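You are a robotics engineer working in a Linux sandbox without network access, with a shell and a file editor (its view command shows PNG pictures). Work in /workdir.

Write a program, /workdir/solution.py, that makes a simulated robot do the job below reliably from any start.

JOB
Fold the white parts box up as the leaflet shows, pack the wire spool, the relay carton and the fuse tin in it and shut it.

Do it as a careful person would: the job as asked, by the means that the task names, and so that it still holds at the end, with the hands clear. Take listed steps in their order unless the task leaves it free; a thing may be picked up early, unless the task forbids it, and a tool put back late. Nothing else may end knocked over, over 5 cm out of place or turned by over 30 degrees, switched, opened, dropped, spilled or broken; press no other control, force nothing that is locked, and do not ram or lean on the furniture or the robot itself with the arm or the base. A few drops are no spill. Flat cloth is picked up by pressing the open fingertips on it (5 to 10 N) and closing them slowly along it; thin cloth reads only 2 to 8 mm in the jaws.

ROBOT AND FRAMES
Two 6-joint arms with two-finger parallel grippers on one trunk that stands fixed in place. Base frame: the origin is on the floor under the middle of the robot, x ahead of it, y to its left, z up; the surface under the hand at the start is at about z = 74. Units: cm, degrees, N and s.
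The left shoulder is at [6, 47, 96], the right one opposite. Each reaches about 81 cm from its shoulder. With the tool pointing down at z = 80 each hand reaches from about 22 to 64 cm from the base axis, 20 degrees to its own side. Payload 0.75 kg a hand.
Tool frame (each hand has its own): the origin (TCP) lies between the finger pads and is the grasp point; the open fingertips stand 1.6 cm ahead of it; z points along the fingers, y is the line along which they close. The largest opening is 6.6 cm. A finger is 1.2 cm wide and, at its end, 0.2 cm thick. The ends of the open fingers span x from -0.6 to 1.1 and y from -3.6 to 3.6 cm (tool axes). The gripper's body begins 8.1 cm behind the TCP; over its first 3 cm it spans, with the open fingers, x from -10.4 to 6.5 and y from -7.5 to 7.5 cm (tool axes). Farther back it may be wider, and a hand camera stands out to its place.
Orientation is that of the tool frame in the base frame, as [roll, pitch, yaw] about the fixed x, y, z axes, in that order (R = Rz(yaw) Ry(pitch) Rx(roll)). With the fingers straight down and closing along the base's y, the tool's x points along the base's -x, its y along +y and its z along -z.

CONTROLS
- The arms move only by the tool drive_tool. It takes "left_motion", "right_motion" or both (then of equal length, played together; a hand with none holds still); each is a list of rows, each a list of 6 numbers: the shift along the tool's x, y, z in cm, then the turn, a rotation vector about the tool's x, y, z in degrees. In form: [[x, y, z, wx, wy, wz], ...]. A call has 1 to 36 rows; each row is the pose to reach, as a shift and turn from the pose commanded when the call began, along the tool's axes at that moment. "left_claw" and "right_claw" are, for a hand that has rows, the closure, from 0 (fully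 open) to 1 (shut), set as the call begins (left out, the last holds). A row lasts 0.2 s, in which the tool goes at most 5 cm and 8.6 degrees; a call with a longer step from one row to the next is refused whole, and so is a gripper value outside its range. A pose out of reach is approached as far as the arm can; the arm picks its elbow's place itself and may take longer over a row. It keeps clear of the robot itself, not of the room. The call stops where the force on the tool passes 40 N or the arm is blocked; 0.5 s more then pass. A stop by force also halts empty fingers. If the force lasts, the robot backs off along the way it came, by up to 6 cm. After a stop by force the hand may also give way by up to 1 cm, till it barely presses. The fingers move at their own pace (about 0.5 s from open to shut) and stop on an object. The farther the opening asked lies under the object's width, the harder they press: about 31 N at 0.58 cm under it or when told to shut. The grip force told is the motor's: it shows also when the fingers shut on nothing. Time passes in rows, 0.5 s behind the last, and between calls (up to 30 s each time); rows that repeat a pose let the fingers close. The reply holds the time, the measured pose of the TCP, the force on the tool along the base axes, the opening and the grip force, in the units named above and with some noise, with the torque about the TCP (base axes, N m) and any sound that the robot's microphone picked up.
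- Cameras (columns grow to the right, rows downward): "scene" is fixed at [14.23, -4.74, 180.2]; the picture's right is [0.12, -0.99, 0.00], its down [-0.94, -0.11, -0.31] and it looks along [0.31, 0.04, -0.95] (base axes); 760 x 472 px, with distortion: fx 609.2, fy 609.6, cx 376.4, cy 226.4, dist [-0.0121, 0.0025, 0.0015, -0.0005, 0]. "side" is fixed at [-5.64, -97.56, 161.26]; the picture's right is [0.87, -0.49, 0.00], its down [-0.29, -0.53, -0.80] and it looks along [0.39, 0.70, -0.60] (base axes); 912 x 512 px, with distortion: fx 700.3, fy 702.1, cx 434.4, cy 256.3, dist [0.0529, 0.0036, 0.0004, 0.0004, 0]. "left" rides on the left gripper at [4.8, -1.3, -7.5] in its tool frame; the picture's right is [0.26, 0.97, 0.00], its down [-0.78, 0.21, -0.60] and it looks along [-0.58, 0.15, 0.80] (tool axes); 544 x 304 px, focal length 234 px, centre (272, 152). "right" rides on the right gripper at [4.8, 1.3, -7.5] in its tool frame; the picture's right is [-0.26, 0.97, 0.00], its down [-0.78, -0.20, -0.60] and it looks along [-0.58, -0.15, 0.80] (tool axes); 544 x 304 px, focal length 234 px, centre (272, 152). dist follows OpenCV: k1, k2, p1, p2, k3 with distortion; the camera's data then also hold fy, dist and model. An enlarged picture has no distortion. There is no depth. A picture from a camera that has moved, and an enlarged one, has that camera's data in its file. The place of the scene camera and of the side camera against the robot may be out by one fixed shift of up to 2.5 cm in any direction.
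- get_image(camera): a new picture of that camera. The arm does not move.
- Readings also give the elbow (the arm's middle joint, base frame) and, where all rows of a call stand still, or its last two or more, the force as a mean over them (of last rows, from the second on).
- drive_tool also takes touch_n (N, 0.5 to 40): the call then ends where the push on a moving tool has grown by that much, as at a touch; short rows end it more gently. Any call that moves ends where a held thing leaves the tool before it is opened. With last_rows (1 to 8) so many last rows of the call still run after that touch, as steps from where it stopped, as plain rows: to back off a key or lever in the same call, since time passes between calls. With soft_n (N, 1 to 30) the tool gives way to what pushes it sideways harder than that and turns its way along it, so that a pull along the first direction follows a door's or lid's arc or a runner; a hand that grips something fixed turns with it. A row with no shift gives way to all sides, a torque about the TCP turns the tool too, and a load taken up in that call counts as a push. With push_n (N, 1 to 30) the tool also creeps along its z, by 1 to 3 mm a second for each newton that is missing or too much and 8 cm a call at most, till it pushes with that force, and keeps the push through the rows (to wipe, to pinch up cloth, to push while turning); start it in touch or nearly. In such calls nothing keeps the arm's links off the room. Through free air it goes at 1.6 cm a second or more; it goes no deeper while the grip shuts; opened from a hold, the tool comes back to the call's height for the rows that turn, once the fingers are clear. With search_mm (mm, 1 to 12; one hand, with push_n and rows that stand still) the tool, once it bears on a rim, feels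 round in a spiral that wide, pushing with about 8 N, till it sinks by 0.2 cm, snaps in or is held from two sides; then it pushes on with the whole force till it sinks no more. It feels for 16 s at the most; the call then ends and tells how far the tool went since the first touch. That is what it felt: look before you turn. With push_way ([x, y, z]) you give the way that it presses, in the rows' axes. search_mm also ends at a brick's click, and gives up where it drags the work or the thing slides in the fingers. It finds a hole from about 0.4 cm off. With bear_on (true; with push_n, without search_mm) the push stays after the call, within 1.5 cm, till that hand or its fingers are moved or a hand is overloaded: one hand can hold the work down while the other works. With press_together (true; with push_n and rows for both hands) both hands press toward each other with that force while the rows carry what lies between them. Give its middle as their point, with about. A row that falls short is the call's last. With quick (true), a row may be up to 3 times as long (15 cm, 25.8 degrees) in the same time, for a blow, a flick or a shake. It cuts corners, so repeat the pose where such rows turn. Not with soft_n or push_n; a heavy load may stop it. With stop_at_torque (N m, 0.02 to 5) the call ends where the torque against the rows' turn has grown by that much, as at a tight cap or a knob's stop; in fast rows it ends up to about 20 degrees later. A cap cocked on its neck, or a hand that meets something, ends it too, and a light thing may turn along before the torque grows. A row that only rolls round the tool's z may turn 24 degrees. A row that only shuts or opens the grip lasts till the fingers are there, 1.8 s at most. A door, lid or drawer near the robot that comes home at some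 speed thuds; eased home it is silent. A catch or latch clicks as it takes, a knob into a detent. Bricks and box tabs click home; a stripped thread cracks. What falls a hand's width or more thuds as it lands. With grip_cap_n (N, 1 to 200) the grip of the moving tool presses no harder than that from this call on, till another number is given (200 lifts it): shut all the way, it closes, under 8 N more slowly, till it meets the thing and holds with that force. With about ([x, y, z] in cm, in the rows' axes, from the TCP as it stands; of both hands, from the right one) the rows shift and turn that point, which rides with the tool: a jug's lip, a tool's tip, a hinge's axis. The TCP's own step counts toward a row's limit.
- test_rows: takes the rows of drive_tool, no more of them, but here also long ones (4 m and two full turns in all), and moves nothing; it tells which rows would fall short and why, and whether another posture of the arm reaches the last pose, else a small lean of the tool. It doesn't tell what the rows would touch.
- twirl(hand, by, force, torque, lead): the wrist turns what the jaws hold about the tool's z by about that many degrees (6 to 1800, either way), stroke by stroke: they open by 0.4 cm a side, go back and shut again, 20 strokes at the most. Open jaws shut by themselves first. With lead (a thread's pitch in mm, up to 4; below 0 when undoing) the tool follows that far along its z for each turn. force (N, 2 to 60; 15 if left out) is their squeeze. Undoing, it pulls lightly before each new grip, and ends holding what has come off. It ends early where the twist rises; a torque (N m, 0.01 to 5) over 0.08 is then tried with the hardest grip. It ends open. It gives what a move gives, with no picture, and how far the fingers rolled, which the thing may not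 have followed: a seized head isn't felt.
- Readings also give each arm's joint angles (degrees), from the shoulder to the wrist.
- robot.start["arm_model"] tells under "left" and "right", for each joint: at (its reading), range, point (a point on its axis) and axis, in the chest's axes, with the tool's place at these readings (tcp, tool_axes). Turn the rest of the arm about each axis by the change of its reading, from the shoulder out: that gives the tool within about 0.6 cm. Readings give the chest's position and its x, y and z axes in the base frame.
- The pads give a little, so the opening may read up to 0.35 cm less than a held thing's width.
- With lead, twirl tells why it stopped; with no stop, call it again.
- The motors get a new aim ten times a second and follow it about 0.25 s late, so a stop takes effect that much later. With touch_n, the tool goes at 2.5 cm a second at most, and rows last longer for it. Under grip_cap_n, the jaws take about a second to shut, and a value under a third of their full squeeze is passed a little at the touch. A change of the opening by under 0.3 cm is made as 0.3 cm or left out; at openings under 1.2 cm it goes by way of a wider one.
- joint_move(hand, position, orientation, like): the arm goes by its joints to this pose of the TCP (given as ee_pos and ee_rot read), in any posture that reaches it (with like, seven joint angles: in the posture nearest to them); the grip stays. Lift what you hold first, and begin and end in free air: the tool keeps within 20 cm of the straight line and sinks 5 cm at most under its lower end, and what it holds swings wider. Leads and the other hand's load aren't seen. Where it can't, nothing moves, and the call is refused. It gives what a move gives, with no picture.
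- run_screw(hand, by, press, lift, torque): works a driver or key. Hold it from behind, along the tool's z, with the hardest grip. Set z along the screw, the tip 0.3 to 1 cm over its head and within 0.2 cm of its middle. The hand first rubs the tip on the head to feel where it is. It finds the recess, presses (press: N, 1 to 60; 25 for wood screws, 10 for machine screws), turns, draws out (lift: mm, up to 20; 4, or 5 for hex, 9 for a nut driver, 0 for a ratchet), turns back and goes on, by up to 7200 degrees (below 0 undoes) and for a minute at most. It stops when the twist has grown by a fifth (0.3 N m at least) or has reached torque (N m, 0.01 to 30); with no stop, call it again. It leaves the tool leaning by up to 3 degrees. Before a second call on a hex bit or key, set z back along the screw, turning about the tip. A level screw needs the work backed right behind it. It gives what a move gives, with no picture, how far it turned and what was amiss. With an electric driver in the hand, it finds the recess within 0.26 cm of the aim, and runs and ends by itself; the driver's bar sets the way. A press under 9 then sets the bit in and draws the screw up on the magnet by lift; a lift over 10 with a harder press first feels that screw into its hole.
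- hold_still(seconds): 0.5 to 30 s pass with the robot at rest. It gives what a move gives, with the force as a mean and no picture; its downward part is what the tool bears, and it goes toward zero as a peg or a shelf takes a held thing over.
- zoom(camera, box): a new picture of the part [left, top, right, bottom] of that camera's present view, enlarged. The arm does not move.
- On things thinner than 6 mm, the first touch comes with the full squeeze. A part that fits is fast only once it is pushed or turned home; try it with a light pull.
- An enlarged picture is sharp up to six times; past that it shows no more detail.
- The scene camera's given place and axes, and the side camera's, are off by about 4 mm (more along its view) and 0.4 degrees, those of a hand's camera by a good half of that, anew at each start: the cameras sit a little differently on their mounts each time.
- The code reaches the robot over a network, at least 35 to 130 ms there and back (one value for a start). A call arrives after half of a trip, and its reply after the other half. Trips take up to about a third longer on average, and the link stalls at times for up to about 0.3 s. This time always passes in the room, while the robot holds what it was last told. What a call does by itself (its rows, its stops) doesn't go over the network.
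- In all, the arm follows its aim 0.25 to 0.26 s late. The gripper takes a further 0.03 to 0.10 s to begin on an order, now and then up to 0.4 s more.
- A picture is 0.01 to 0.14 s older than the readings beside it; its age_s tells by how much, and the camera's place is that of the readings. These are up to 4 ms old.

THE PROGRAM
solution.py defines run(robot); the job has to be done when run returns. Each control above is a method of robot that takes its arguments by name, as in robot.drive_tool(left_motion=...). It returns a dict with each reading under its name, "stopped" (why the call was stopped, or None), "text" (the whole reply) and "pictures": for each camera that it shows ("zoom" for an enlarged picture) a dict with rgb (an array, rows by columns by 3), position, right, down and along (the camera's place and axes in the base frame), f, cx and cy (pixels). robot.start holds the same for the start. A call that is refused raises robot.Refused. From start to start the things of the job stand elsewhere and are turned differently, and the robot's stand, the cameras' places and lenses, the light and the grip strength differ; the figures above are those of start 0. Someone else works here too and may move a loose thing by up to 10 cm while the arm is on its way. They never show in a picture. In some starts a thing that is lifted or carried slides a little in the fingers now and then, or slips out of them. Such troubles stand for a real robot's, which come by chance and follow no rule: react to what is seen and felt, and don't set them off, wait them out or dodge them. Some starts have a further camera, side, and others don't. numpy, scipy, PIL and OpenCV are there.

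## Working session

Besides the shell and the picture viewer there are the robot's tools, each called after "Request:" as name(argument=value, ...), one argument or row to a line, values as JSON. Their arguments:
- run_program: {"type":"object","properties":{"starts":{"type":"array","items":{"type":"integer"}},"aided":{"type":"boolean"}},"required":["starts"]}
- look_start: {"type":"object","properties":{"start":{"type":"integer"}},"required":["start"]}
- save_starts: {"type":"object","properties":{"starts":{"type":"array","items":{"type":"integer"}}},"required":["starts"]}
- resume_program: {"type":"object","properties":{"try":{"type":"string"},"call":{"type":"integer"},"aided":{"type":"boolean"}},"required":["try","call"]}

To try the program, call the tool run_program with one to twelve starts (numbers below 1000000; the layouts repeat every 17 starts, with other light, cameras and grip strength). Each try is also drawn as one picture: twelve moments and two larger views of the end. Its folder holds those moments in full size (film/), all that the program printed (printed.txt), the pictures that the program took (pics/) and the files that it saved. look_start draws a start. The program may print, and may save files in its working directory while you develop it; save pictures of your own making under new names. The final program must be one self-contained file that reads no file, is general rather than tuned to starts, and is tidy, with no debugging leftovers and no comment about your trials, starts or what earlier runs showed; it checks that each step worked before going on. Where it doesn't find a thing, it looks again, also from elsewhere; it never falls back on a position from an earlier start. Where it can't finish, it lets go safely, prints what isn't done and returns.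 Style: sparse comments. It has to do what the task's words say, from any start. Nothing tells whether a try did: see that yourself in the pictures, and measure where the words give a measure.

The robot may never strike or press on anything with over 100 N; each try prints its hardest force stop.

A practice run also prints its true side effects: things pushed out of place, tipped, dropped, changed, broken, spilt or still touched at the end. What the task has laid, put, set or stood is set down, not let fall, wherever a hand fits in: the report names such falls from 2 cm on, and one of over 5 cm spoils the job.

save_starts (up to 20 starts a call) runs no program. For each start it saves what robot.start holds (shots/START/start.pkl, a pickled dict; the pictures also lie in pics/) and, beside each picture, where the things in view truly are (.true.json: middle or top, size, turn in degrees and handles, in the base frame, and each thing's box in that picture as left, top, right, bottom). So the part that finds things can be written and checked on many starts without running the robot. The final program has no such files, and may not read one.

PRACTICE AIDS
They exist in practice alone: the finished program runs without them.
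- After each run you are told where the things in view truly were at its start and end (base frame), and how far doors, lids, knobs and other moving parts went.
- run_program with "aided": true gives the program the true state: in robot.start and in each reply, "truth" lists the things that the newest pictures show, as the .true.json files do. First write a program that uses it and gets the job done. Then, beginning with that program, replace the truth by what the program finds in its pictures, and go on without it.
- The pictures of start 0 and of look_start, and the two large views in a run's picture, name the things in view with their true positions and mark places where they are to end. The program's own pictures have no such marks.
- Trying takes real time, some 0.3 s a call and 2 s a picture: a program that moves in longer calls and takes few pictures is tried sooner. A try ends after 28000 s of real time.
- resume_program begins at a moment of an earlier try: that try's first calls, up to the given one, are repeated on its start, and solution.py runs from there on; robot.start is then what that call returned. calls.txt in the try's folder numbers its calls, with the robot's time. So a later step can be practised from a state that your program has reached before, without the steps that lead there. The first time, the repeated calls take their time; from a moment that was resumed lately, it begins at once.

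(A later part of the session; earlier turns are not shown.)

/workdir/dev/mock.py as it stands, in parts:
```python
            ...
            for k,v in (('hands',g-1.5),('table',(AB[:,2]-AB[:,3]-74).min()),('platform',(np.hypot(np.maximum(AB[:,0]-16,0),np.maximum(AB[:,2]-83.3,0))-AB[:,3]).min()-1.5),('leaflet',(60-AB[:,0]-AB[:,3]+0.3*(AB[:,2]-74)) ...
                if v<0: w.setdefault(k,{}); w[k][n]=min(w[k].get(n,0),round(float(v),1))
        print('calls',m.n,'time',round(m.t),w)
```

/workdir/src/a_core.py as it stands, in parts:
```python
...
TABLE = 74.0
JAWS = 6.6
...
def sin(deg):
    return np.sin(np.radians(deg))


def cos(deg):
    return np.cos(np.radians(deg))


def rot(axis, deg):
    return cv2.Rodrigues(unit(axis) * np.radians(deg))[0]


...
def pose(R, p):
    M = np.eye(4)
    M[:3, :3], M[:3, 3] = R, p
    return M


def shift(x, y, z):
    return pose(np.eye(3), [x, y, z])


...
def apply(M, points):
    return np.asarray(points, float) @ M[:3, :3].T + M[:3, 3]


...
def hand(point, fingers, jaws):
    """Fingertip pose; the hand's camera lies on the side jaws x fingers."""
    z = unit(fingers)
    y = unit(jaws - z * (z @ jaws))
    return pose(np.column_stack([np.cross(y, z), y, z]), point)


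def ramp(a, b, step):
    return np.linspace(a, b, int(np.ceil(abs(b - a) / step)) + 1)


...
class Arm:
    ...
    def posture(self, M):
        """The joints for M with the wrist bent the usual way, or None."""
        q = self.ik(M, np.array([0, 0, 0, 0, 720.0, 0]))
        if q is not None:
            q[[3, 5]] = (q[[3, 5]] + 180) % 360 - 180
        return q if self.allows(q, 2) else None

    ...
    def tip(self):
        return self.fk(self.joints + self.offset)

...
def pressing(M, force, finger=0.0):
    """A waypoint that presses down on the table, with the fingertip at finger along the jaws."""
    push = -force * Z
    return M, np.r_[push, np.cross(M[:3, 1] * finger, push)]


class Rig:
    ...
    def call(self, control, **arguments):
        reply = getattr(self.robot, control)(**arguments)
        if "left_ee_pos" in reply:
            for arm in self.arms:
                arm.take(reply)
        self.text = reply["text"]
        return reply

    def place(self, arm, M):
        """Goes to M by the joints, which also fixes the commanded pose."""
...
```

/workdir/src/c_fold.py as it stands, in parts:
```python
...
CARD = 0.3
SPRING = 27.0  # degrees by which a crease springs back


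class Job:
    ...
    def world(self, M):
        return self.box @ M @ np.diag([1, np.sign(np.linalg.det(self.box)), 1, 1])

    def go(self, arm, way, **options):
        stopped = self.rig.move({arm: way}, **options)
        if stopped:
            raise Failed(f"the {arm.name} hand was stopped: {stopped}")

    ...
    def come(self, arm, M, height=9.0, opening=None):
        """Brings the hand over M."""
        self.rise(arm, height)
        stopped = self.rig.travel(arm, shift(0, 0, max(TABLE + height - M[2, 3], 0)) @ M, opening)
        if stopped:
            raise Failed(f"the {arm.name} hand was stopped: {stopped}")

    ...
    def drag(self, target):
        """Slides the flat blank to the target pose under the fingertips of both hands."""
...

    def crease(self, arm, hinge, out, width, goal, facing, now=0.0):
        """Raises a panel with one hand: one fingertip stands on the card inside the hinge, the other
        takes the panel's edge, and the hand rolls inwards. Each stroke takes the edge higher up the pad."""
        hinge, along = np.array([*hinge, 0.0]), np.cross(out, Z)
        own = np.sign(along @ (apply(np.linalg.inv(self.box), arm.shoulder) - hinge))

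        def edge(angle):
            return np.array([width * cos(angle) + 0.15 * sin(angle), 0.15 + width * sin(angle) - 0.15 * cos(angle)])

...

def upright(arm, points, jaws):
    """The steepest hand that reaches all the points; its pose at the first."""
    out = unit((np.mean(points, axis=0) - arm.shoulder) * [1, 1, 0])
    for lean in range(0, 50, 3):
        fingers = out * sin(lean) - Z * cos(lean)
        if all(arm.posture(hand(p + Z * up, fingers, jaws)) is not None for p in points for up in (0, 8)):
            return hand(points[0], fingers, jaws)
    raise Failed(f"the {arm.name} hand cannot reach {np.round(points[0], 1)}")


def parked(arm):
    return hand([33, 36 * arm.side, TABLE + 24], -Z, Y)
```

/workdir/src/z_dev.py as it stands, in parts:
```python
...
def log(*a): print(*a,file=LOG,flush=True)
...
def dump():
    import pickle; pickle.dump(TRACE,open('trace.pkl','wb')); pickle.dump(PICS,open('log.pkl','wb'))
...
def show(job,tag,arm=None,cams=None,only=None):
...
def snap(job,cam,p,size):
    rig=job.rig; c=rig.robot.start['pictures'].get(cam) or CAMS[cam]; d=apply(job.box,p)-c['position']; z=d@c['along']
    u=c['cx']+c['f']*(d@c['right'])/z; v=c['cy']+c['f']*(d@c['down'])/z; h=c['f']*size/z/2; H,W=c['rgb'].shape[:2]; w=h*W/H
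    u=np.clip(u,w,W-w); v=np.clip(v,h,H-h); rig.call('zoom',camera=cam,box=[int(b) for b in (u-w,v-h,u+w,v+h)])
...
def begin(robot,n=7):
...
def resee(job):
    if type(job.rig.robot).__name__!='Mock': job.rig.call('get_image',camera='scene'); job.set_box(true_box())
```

Request:
resume_program(
  try="017_start7",
  call=41,
  aided=true,
)

```text
start 7: the program ran to its end; ended at 347 s after 64 calls; force stops 0; side effects: parcel is still touched; picture: runs/021_start7/film.png
truly, at the start (base frame, cm): white parts box middle [46.0, -1.4, 74.1], turned 172.0 degrees; wire spool middle [38.2, 43.4, 74.9], turned 162.0 degrees; white parts box inside top [45.9, -1.6, 74.3], turned 172.0 degrees; relay carton middle [58.8, -34.5, 74.9], turned 71.0 degrees; fuse tin middle [65.6, -20.0, 74.8], turned 46.0 degrees; white parts box right front ear middle [36.2, 10.3, 74.1], turned to -0.0 degrees (shut 90.0, open 0.0); white parts box right lid wing middle [32.9, -20.2, 74.1], turned to 0.0 degrees (shut 90.0, open 0.0); white parts box lid middle [43.1, -21.4, 74.1], turned to 0.0 degrees (shut 90.0, open 0.0); white parts box right side middle [34.8, 0.2, 74.1], turned to -0.0 degrees (shut 90.0, open 0.0); white parts box lid flap middle [41.8, -30.6, 74.1], turned to 0.0 degrees (shut 90.0, open 0.0); white parts box wall top middle [47.9, 11.7, 74.1], turned to -0.0 degrees (shut 90.0, open 0.0); white parts box front wall middle [47.4, 8.8, 74.1], turned to -0.0 degrees (shut 90.0, open 0.0); white parts box right back ear middle [33.3, -10.0, 74.1], turned to 0.0 degrees (shut 90.0, open 0.0); white parts box inner wall middle [48.3, 14.7, 74.1], turned to -0.0 degrees (shut 90.0, open 0.0); white parts box back wall middle [44.5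, -11.7, 74.1], turned to -0.0 degrees (shut 90.0, open 0.0); white parts box left lid wing middle [53.2, -23.1, 74.1], turned to 0.0 degrees (shut 90.0, open 0.0)
truly, at the end (base frame, cm): white parts box middle [41.1, 2.7, 74.1], turned -178.0 degrees; wire spool middle [38.2, 43.4, 74.9], turned 162.0 degrees; white parts box inside top [41.1, 2.5, 74.3], turned -178.0 degrees; relay carton middle [58.8, -34.5, 74.9], turned 71.0 degrees; fuse tin middle [65.6, -20.0, 74.8], turned 46.0 degrees; white parts box back wall middle [41.4, -7.6, 74.1], turned to 0.2 degrees (shut 90.0, open 0.0); white parts box right side middle [31.8, 2.4, 76.7], turned to 76.3 degrees (shut 90.0, open 0.0); white parts box right front ear middle [31.5, 12.6, 76.7], turned to -0.1 degrees (shut 90.0, open 0.0); white parts box left back ear middle [52.7, -7.2, 74.2], turned to 1.0 degrees (shut 90.0, open 0.0); white parts box right back ear middle [32.2, -7.9, 76.7], turned to -0.0 degrees (shut 90.0, open 0.0); white parts box left side middle [52.4, 3.1, 74.2], turned to 0.1 degrees (shut 90.0, open 0.0); white parts box lid middle [41.8, -17.4, 74.2], turned to -0.1 degrees (shut 90.0, open 0.0); white parts box front wall middle [40.7, 13.0, 74.2], turned to -0.0 degrees (shut 90.0, open 0.0); white parts box left lid wing middle [52.0, -17.4, 74.2], turned to 0.1 degrees (shut 90.0, open 0.0); white parts box right lid wing middle [31.6, -18.1, 74.2], turned to 0.1 degrees (shut 90.0, open 0.0); white parts box wall top middle [40.6, 16.0, 74.2], turned to 0.1 degrees (shut 90.0, open 0.0)
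truly, parts that move: white parts box right front ear turns from 90 (shut) to 0 (open) degrees: -0 at the start, -0.1 to -0 on the way, -0.1 at the end; white parts box right lid wing turns from 90 (shut) to 0 (open) degrees: 0 at the start, 0 to 0.2 on the way, 0.1 at the end; white parts box lid turns from 90 (shut) to 0 (open) degrees: 0 at the start, -0.1 to 0 on the way, -0.1 at the end; white parts box right side turns from 90 (shut) to 0 (open) degrees: -0 at the start, -0 to 128.8 on the way, 76.3 at the end; white parts box lid flap turns from 90 (shut) to 0 (open) degrees: 0 at the start, 0 to 0.2 on the way, 0.2 at the end; white parts box wall top turns from 90 (shut) to 0 (open) degrees: -0 at the start, -0 to 0.1 on the way, 0.1 at the end; white parts box front wall turns from 90 (shut) to 0 (open) degrees: -0 at the start, -0.1 to -0 on the way, -0 at the end; white parts box right back ear turns from 90 (shut) to 0 (open) degrees: 0 at the start, 0 to 0 on the way, -0 at the end
```

```bash
cd /workdir; cut -d' ' -f2- $(ls -d runs/* | tail -1)/out.txt
```

```text
under: 40.9,2.7,-178.0 Lbe=1 Rs=38 | [13.6 -4.   1.9] err [0.41 0.01 0.12] r [-0. -0.  0.] F [ 3. -5.  4.] op 0.0
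at 98: 40.9,2.7,-178.0 Rs=90 | [ 8.9 -3.9  5.1] err [0.55 0.12 0.12] r [ 0. -0. -1.] F [ 5. -5.  3.] op 0.0
free: 40.9,2.7,-178.0 Rs=45
at 98: 40.9,2.7,-178.0 Rs=90 | [ 8.9 -3.9  5.1] err [0.58 0.11 0.15] r [ 0. -0. -0.] F [ 5. -4.  3.] op 0.0
free: 40.9,2.7,-178.0 Rs=47
at 98: 40.9,2.7,-178.0 Rs=91 | [ 8.7 -3.8  5.3] err [0.37 0.21 0.37] r [ 0.  0. -0.] F [ 5. -5.  5.] op 0.0
free: 40.9,2.7,-178.0 Rs=49
at 98: 40.9,2.7,-178.0 Rs=91 | [ 8.8 -3.9  5.1] err [0.5  0.13 0.17] r [ 0. -0. -1.] F [ 6. -4.  2.] op 0.0
held 10: 40.9,2.7,-178.0 Rs=93 | [ 8.6 -3.9  5.1] err [0.3  0.13 0.15] r [ 0. -0. -0.] F [ 4. -3.  3.] op 0.0
free: 40.9,2.7,-178.0 Rs=54
at 98: 40.9,2.7,-178.0 Rs=90 | [ 8.8 -3.7  5.3] err [0.46 0.25 0.38] r [ 0. -0. -1.] F [ 4. -4.  3.] op 0.0
held 30: 41.0,2.7,-178.0 Rs=94 | [ 8.4 -3.7  5.3] err [0.02 0.26 0.32] r [ 0. -0. -0.] F [ 2. -1.  3.] op 0.0
free: 41.0,2.7,-178.0 Rs=55
at 98: 41.0,2.7,-178.0 Rs=90 | [ 8.8 -3.8  5.2] err [0.44 0.22 0.24] r [ 0.  0. -0.] F [ 4. -4.  4.] op 0.0
held 90: 41.0,2.7,-178.0 Rs=95 | [ 8.3 -3.7  5.2] err [0.01 0.28 0.21] r [0. 0. 0.] F [ 2. -1.  3.] op 0.0
free: 41.0,2.7,-178.0 Rs=55
at 135: 41.0,2.7,-178.0 Rs=123 | [ 6.2 -3.5  4.1] err [0.7  0.49 0.34] r [ 0. -0. -1.] F [ 4. -2.  3.] op 0.0
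free: 41.0,2.7,-178.0 Rs=64
at 135: 41.0,2.7,-178.0 Rs=125 | [ 6.1 -3.7  4.1] err [0.58 0.32 0.27] r [ 0. -0. -0.] F [ 4. -3.  3.] op 0.0
free: 41.0,2.7,-178.0 Rs=67
at 135: 41.0,2.7,-178.0 Rs=126 | [ 6.  -3.6  4. ] err [0.52 0.35 0.25] r [ 0. -0. -0.] F [ 4. -4.  3.] op 0.0
held 10: 41.1,2.7,-178.0 Rs=127 | [ 5.9 -3.6  4. ] err [0.39 0.4  0.23] r [ 0. -0. -0.] F [ 4. -2.  2.] op 0.0
free: 41.1,2.7,-178.0 Rs=75
at 135: 41.1,2.7,-178.0 Rs=125 | [ 6.  -3.7  4.1] err [0.5  0.29 0.33] r [ 0. -0. -0.] F [ 3. -3.  1.] op 0.0
held 60: 41.1,2.7,-178.0 Rs=129 | [ 5.7 -3.7  4. ] err [0.18 0.31 0.16] r [ 0. -0. -0.] F [ 1. -0.  2.] op 0.0
free: 41.1,2.7,-178.0 Rs=76
```

```bash
cd /workdir/src; python3 - <<'E'
s=open('c_fold.py').read()
a=s.index("    def crease("); b=s.index("def upright(")
s=s[:a]+'''    def wait(self, seconds):
        self.rig.call("hold_still", seconds=seconds)

    def hold(self, arm, x, y, lean=30.0):
        """Presses the card down with two open fingertips, the hand leaning away from the other one."""
        away = 1 if arm is self.rear else -1
        M = self.world(hand([x, y, CARD + 0.55 * sin(lean)], [0, -away * sin(lean), -cos(lean)], -away * X))
        if np.linalg.norm(M - arm.goal) < 6:
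            self.let_go(arm, 1.5)
        else:
            self.come(arm, M, 9, JAWS)
        self.go(arm, [shift(0, 0, 1.2) @ M, M, pressing(M, 8), pressing(M, 15)], step=1.5)

    def let_go(self, arm, height):
        M = arm.tip()
        self.go(arm, [M, M, shift(0, 0, height) @ M])

    def raise_panel(self, arm, hinge, out, width, facing, goal=None):
        """Picks a flat panel's edge up and, with a goal, bends the panel over to that angle.

        One fingertip stands on the card inside the hinge while the other takes the edge and the hand
        rolls inwards. The crease keeps part of that, so the next stroke takes the edge higher on the pad."""
        hinge, along = np.array([*hinge, 0.0]), np.cross(out, Z)
        own = np.sign(along @ (apply(np.linalg.inv(self.box), arm.shoulder) - hinge))

        def face(angle, radius=width):
            return np.array([radius * cos(angle) + 0.15 * sin(angle), 0.15 + radius * sin(angle) - 0.15 * cos(angle)])

        def fingers(middle, roll, lean):
            down = (out * sin(roll) - Z * cos(roll)) * cos(lean) - along * own * sin(lean)
            p = hinge + out * middle[0] + Z * (middle[1] + 0.55 * sin(lean))
            return self.world(hand(p, down, (out * cos(roll) + Z * sin(roll)) * facing))

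        foot = np.array([max(width + 0.5 - JAWS, -1.2), CARD])

        def standing(roll, gap, force):
            M = fingers(foot + np.array([cos(roll), sin(roll)]) * gap / 2, roll, lean)
            return pressing(M, force, -gap / 2 * np.sign(M[:3, 1] @ self.box[:3, :3] @ out)) if force else M

        for lean in range(2, 32, 2):
            if all(arm.posture(M) is not None for M in (shift(0, 0, 9) @ standing(0, JAWS, 0), standing(42, 6, 0))):
                break
        span = width - foot[0]
        self.come(arm, standing(-2.6, JAWS, 0), 9, span + 0.5)
        for level, roll, squeeze, force in ((-2.6, 24, 12, 18), (0, 40, 7, 15)):
            start = standing(level, span + 0.5, 0)
            self.go(arm, [shift(0, 0, 0.6) @ start, start, pressing(start, force * 0.6), pressing(start, force)], step=1.5)
            self.go(arm, [standing(level, span, force)] * 4, opening=span - 0.9, cap=squeeze)
            if DEBUG: show(self, f'squeezed lean {lean} {span:.2f}', arm, [])
            self.go(arm, [standing(r, span - r * 0.008, force) for r in ramp(level, roll, 5)], opening=span - 1.2)
            if DEBUG: show(self, f'rolled', arm)
            self.wait(2)
            self.go(arm, [standing(roll, span + 0.5, 4)] * 2, opening=span + 0.5)
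            self.go(arm, [shift(0, 0, 0.3) @ standing(r, span + 0.5, 0) for r in ramp(roll, 0, 6)])
        if DEBUG: show(self, f'let go', arm)
        if goal is None:
            return
        way = []
        for a in ramp(15, goal, 6):
            pad = face(a) - [0, 1.1] if a < 90 else face(a, width - 1.1) + [0.1 * (sin(a) - 1), 0]
            M = fingers(pad - [(span + 0.5) / 2, 0], 0, lean)
            push = self.box[:3, :3] @ (Z * cos(a) - out * sin(a)) * a * 0.018
            way.append((M, np.r_[push, 0, 0, 0]))
        self.go(arm, way)
        self.wait(10)
        if DEBUG: show(self, f'swept', arm)
        back = [M for M, _ in way[::-1] if M[2, 3] >= 0][:int((goal - 70) / 6)]
        self.go(arm, back + [shift(0, 0, 4) @ back[-1]])

    def fold_ear(self, arm, x, y):
        """Takes the ear at corner (x, y) by its upper edge and turns it about its hinge."""
        hinge = np.array([8.65 * x, 7.32 * y, 3.6])

        def held(angle):
            radial = np.array([-x * sin(angle), y * cos(angle), 0])
            return self.world(hand(hinge + radial * 3.4, -Z, np.cross(-Z, radial)))

        self.come(arm, held(0), 9, 4.0)
        self.go(arm, [shift(*self.box[:3, 0] * x * 0.5) @ held(0)])
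        self.go(arm, [held(0)] * 4, opening=0, cap=15)
        if DEBUG: show(self, f'ear taken', arm)
        self.go(arm, [held(a) for a in ramp(0, 153, 6)], turn=7)
        self.wait(10)
        if DEBUG: show(self, f'ear bent', arm)
        self.go(arm, [held(a) for a in ramp(153, 92, 6)], turn=7)
        self.go(arm, [held(92)] * 2 + [shift(0, 0, 5) @ held(92)], opening=2.5)


'''+s[b:]
s=s.replace("SPRING = 27.0  # degrees by which a crease springs back\n","")
open('c_fold.py','w').write(s)
E
cat > ../dev/x3.py <<'E'
DEBUG=True
def run(robot):
    job=begin(robot); rig=job.rig; F,L=job.front,job.rear
    try:
        for a in rig.arms: rig.place(a,parked(a))
        job.drag(pose(rot(Z,180),[39,2,TABLE])); resee(job)
        job.hold(L,-1.5,5)
        job.raise_panel(F,(8.65,-5),X,5.35,-1,138); show(job,'near')
        job.hold(L,1.5,5); resee(job)
        job.raise_panel(F,(-8.65,-5),-X,5.35,1,138); show(job,'far')
        job.hold(L,0,10); resee(job)
        job.fold_ear(F,1,-1); show(job,'ear')
        job.fold_ear(F,-1,-1); show(job,'ear'); snap(job,'scene',[0,-5,2],35)
    except Failed as e: log('FAILED',e); print(e)
    finally: dump()
E
sed -i "s/if v<0: w.setdefault/if v<(-2 if k=='table' else 0): w.setdefault/" ../dev/mock.py; ../dev/mk x3.py 7 | cut -c1-300 | tail
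```

```text
the left hand cannot reach [50.2  7.  83. ]
calls 35 time 59 {'hands': {21: -1.2}}
```

```bash
cd /workdir && ls && ls src dev runs && cat src/a_core.py
```

```text
dev
pics
runs
shots
solution.py
src
start0
v
dev:
cal4.pkl
e1.py
e10.py
e11.py
e12.py
e2.py
e3.py
e4.py
e5.py
e6.py
e7.py
e8.py
e9.py
flat.py
geo.py
kin.py
lib0.py
lib1.py
mk
mk.sh
mock.py
mont.py
rect.py
t.py
x1.py
x2.py
x3.py

runs:
002_start7
003_start7
004_start3
004_start7
005_start7
006_start7
007_start7
008_start7
009_start7
010_start7
011_start7
012_start7
013_start7
014_start7
015_start3
015_start7
016_start7
017_start7
018_start7
019_start7
020_start7
021_start7

src:
a_core.py
c_fold.py
z_dev.py
"""Folds a roll-end mailer box with two arms, packs three things in it and shuts it."""
import cv2
import numpy as np
from scipy.ndimage import map_coordinates
from scipy.optimize import least_squares
from scipy.spatial.transform import Rotation

TABLE = 74.0
JAWS = 6.6
X, Y, Z = np.eye(3)


class Failed(Exception):
    pass


# ---------------------------------------------------------------- poses

def unit(v):
    return np.asarray(v, float) / np.linalg.norm(v)


def sin(deg):
    return np.sin(np.radians(deg))


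def cos(deg):
    return np.cos(np.radians(deg))


def rot(axis, deg):
    return cv2.Rodrigues(unit(axis) * np.radians(deg))[0]


def rotvec(R):
    return Rotation.from_matrix(R).as_rotvec(degrees=True)


def pose(R, p):
    M = np.eye(4)
    M[:3, :3], M[:3, 3] = R, p
    return M


def shift(x, y, z):
    return pose(np.eye(3), [x, y, z])


def about(p, axis, deg):
    R = rot(axis, deg)
    return pose(R, p - R @ p)


def apply(M, points):
    return np.asarray(points, float) @ M[:3, :3].T + M[:3, 3]


def blend(A, B, t):
    turn = Rotation.from_rotvec(rotvec(A[:3, :3].T @ B[:3, :3]) * t, degrees=True).as_matrix()
    return pose(A[:3, :3] @ turn, A[:3, 3] * (1 - t) + B[:3, 3] * t)


def hand(point, fingers, jaws):
    """Fingertip pose; the hand's camera lies on the side jaws x fingers."""
    z = unit(fingers)
    y = unit(jaws - z * (z @ jaws))
    return pose(np.column_stack([np.cross(y, z), y, z]), point)


def ramp(a, b, step):
    return np.linspace(a, b, int(np.ceil(abs(b - a) / step)) + 1)


# ---------------------------------------------------------------- arms

TIP = shift(0, 0, 1.6)
UNTIP = shift(0, 0, -1.6)
UPPER, ELBOW_SET, FORE, WRIST = 30.0, 5.95, 30.0, 19.97 + 1.6
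LOW = np.array([-172, -100, 17, -172, -102, -172])
HIGH = np.array([172, 68, 170, 172, 122, 172])
STIFF = np.array([1.5, 4.8, 4.2, 0.4, 0.9, 0.25])  # N m per degree
PLAY = np.array([0.22, 0.58, 0.48, 0.17, 0.15, 0.24])  # degrees


class Arm:
    """Poses are true fingertip poses; offsets, sag, friction and load are fed forward."""

    def __init__(self, name, reading):
        self.name = name
        self.side = 1 if name == "left" else -1
        self.sign = np.array([-1, 1, 1, -1, 1, -1]) if name == "left" else np.ones(6)
        self.shoulder = np.array([6, 47.0 * self.side, 96])
        self.offset = np.zeros(6)
        self.bias = np.zeros(6)
        self.take(reading)
        self.resume()

    def take(self, reading):
        angles = np.array(reading[self.name + "_joint angles"])[[0, 1, 3, 4, 5, 6]]
        R = Rotation.from_euler("xyz", reading[self.name + "_ee_rot"], degrees=True).as_matrix()
        self.read = pose(R, reading[self.name + "_ee_pos"])
        fine = self.ik(self.read @ TIP, angles)
        self.joints = fine if fine is not None and np.abs(fine - angles).max() < 0.3 else angles
        self.force = np.array(reading[self.name + "_ft_force"])
        self.opening = reading[self.name + "_opening"]
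        self.squeeze = reading[self.name + "_gripper_force"]

    def resume(self):
        self.command = self.read
        self.goal = self.tip()
        self.aim = self.joints + self.offset
        self.load = np.zeros(6)
        self.way = np.zeros(6)

    def chain(self, q):
        a = q * self.sign
        R1 = rot(Z, a[0])
        R2 = R1 @ rot(Y, a[1])
        R3 = R2 @ rot(Y, a[2])
        R4 = R3 @ rot(Z, a[3])
        R5 = R4 @ rot(Y, a[4])
        elbow = self.shoulder + R2 @ [ELBOW_SET, 0, UPPER]
        wrist = elbow + R3[:, 2] * FORE
        points = np.array([self.shoulder, self.shoulder, elbow, wrist, wrist, wrist])
        axes = np.array([Z, R2[:, 1], R3[:, 1], R4[:, 2], R5[:, 1], R5[:, 2]]) * self.sign[:, None]
        return pose(R5 @ rot(Z, a[5]), wrist + R5[:, 2] * WRIST), points, axes

    def fk(self, q):
        return self.chain(q)[0]

    def ik(self, M, near):
        w = M[:3, 3] - M[:3, 2] * WRIST - self.shoulder
        upper = np.hypot(UPPER, ELBOW_SET)
        c = (w @ w - upper ** 2 - FORE ** 2) / (2 * upper * FORE)
        if abs(c) > 1:
            return None
        bend, kink = np.arccos(c), np.arctan2(ELBOW_SET, UPPER)
        lift = np.arctan2(np.hypot(w[0], w[1]), w[2]) - np.arctan2(FORE * np.sin(bend), upper + FORE * c)
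        a = np.degrees([np.arctan2(w[1], w[0]), lift - kink, bend + kink])
        W = (rot(Z, a[0]) @ rot(Y, a[1] + a[2])).T @ M[:3, :3]
        options = []
        for s in (1, -1):
            b = np.degrees([np.arctan2(s * W[1, 2], s * W[0, 2]), s * np.arccos(np.clip(W[2, 2], -1, 1)),
                            np.arctan2(s * W[2, 1], -s * W[2, 0])])
            q = np.r_[a, b] * self.sign
            q[[3, 5]] += 360 * np.round((near - q)[[3, 5]] / 360)
            options.append(q)
        return min(options, key=lambda q: np.abs(q - near).sum())

    def posture(self, M):
        """The joints for M with the wrist bent the usual way, or None."""
        q = self.ik(M, np.array([0, 0, 0, 0, 720.0, 0]))
        if q is not None:
            q[[3, 5]] = (q[[3, 5]] + 180) % 360 - 180
        return q if self.allows(q, 2) else None

    def allows(self, q, margin=0):
        return q is not None and (q - self.offset > LOW + margin).all() and (q - self.offset < HIGH - margin).all()

    def tip(self):
        return self.fk(self.joints + self.offset)

    def sag(self, q):
        M, p, axes = self.chain(q)
        masses = [((p[1] + p[2]) / 2, 0.9, 1), ((p[2] + p[3]) / 2, 0.8, 2),
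                  (p[3] + M[:3, 2] * 4, 0.25, 4), (apply(M, [-2.5, 0, -13.6]), 0.6, 5)]
        g = np.array([sum(np.cross(c - p[j], -0.0981 * m * Z) @ axes[j] for c, m, k in masses if k >= j)
                      for j in range(6)])
        return g * [0, 0.13, 0.16, 0.7, 0.4, 0] + [0, 0.35, 0, 0, 0, 0], PLAY + [0, 0.08 * (g[1] - 6), 0, 0, 0, 0]

    def order(self, M, load):
        """The pose to command next so that the fingertips come to M and exert the wrench load."""
        q = self.ik(M, self.aim)
        if not self.allows(q):
            raise Failed(f"the {self.name} hand cannot reach {M[:3, 3].round(1)}")
        _, p, axes = self.chain(q)
        torque = ((np.cross(M[:3, 3] - p, load[:3]) + load[3:]) * axes).sum(1) / 100
        aim = q + torque / STIFF
        self.way = np.clip(self.way + (aim - self.aim) / 0.12, -1, 1)
        self.aim, self.goal, self.load = aim, M, load
        sag, play = self.sag(q)
        return self.fk(aim - self.offset - sag - self.bias + play * self.way) @ UNTIP


def pressing(M, force, finger=0.0):
    """A waypoint that presses down on the table, with the fingertip at finger along the jaws."""
    push = -force * Z
    return M, np.r_[push, np.cross(M[:3, 1] * finger, push)]


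class Rig:
    def __init__(self, robot):
        self.robot = robot
        self.arms = [Arm(name, robot.start) for name in ("left", "right")]
        self.text = ""

    def call(self, control, **arguments):
        reply = getattr(self.robot, control)(**arguments)
        if "left_ee_pos" in reply:
            for arm in self.arms:
                arm.take(reply)
        self.text = reply["text"]
        return reply

    def place(self, arm, M):
        """Goes to M by the joints, which also fixes the commanded pose."""
        arm.aim = arm.posture(M)
        arm.way = np.sign(arm.aim - arm.joints - arm.offset)
        command = arm.order(M, np.zeros(6))
        like = np.insert(arm.aim, 2, 0)
        angles = Rotation.from_matrix(command[:3, :3]).as_euler("xyz", degrees=True)
        self.call("joint_move", hand=arm.name, position=command[:3, 3].tolist(), orientation=angles.tolist(),
                  like=like.tolist())
        arm.command = command

    def rows(self, arm, way, step, turn):
        commands = []
        for point in way:
            M, load = point if isinstance(point, tuple) else (point, np.zeros(6))
            A, before = arm.goal, arm.load
            n = int(max(np.linalg.norm(M[:3, 3] - A[:3, 3]) / step,
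                        np.linalg.norm(rotvec(A[:3, :3].T @ M[:3, :3])) / turn) + 0.999) or 1
            for t in np.arange(1, n + 1) / n:
                C = arm.order(blend(A, M, t), before + (load - before) * t)
                last = commands[-1] if commands else arm.command
                k = int(max(np.linalg.norm(C[:3, 3] - last[:3, 3]) / 4.9,
                            np.linalg.norm(rotvec(last[:3, :3].T @ C[:3, :3])) / 8.5)) + 1
                commands += [blend(last, C, (i + 1) / k) for i in range(k)]
        return commands

    def move(self, ways, opening=None, cap=None, step=3.0, turn=6.0):
        """Leads the arms through their waypoints together; returns why they were stopped, or None."""
        plans = {arm: self.rows(arm, way, step, turn) for arm, way in ways.items()}
        count = max(len(plan) for plan in plans.values())
        for first in range(0, count, 36):
            arguments = {} if cap is None else {"grip_cap_n": cap}
            for arm, plan in plans.items():
                part = (plan + plan[-1:] * count)[first:min(first + 36, count)]
                steps = [np.linalg.inv(arm.command) @ C for C in part]
                arguments[arm.name + "_motion"] = [[*S[:3, 3].tolist(), *rotvec(S[:3, :3]).tolist()] for S in steps]
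                arm.command = part[-1]
                if opening is not None:
                    arguments[arm.name + "_claw"] = float(np.clip(1 - opening / JAWS, 0, 1))
            reply = self.call("drive_tool", **arguments)
            stopped = reply["stopped"] or ("out of reach" if "out of reach" in reply["text"] else None)
            if stopped:
                for arm in plans:
                    arm.resume()
                return stopped
        return None

    def travel(self, arm, M, opening=None):
        """Goes straight to M through free air, turning the hand the way its joints allow."""
        first, last = arm.ik(arm.goal, arm.aim), arm.posture(M)
        if last is None:
            raise Failed(f"the {arm.name} hand cannot reach {M[:3, 3].round(1)}")
        way = []
        for t in ramp(0, 1, 10 / max(np.abs(last - first).max(), 1))[1:]:
            W = arm.fk(first + (last - first) * t)
            straight = pose(W[:3, :3], arm.goal[:3, 3] * (1 - t) + M[:3, 3] * t)
            way.append(straight if arm.allows(arm.ik(straight, first + (last - first) * t), 1) else W)
        stopped = self.move({arm: way}, opening, step=4.0, turn=7.0)
        if not stopped:
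            error = arm.joints + arm.offset - arm.aim
            arm.bias += 0.4 * np.clip(error, -0.6, 0.6)
        return stopped
```

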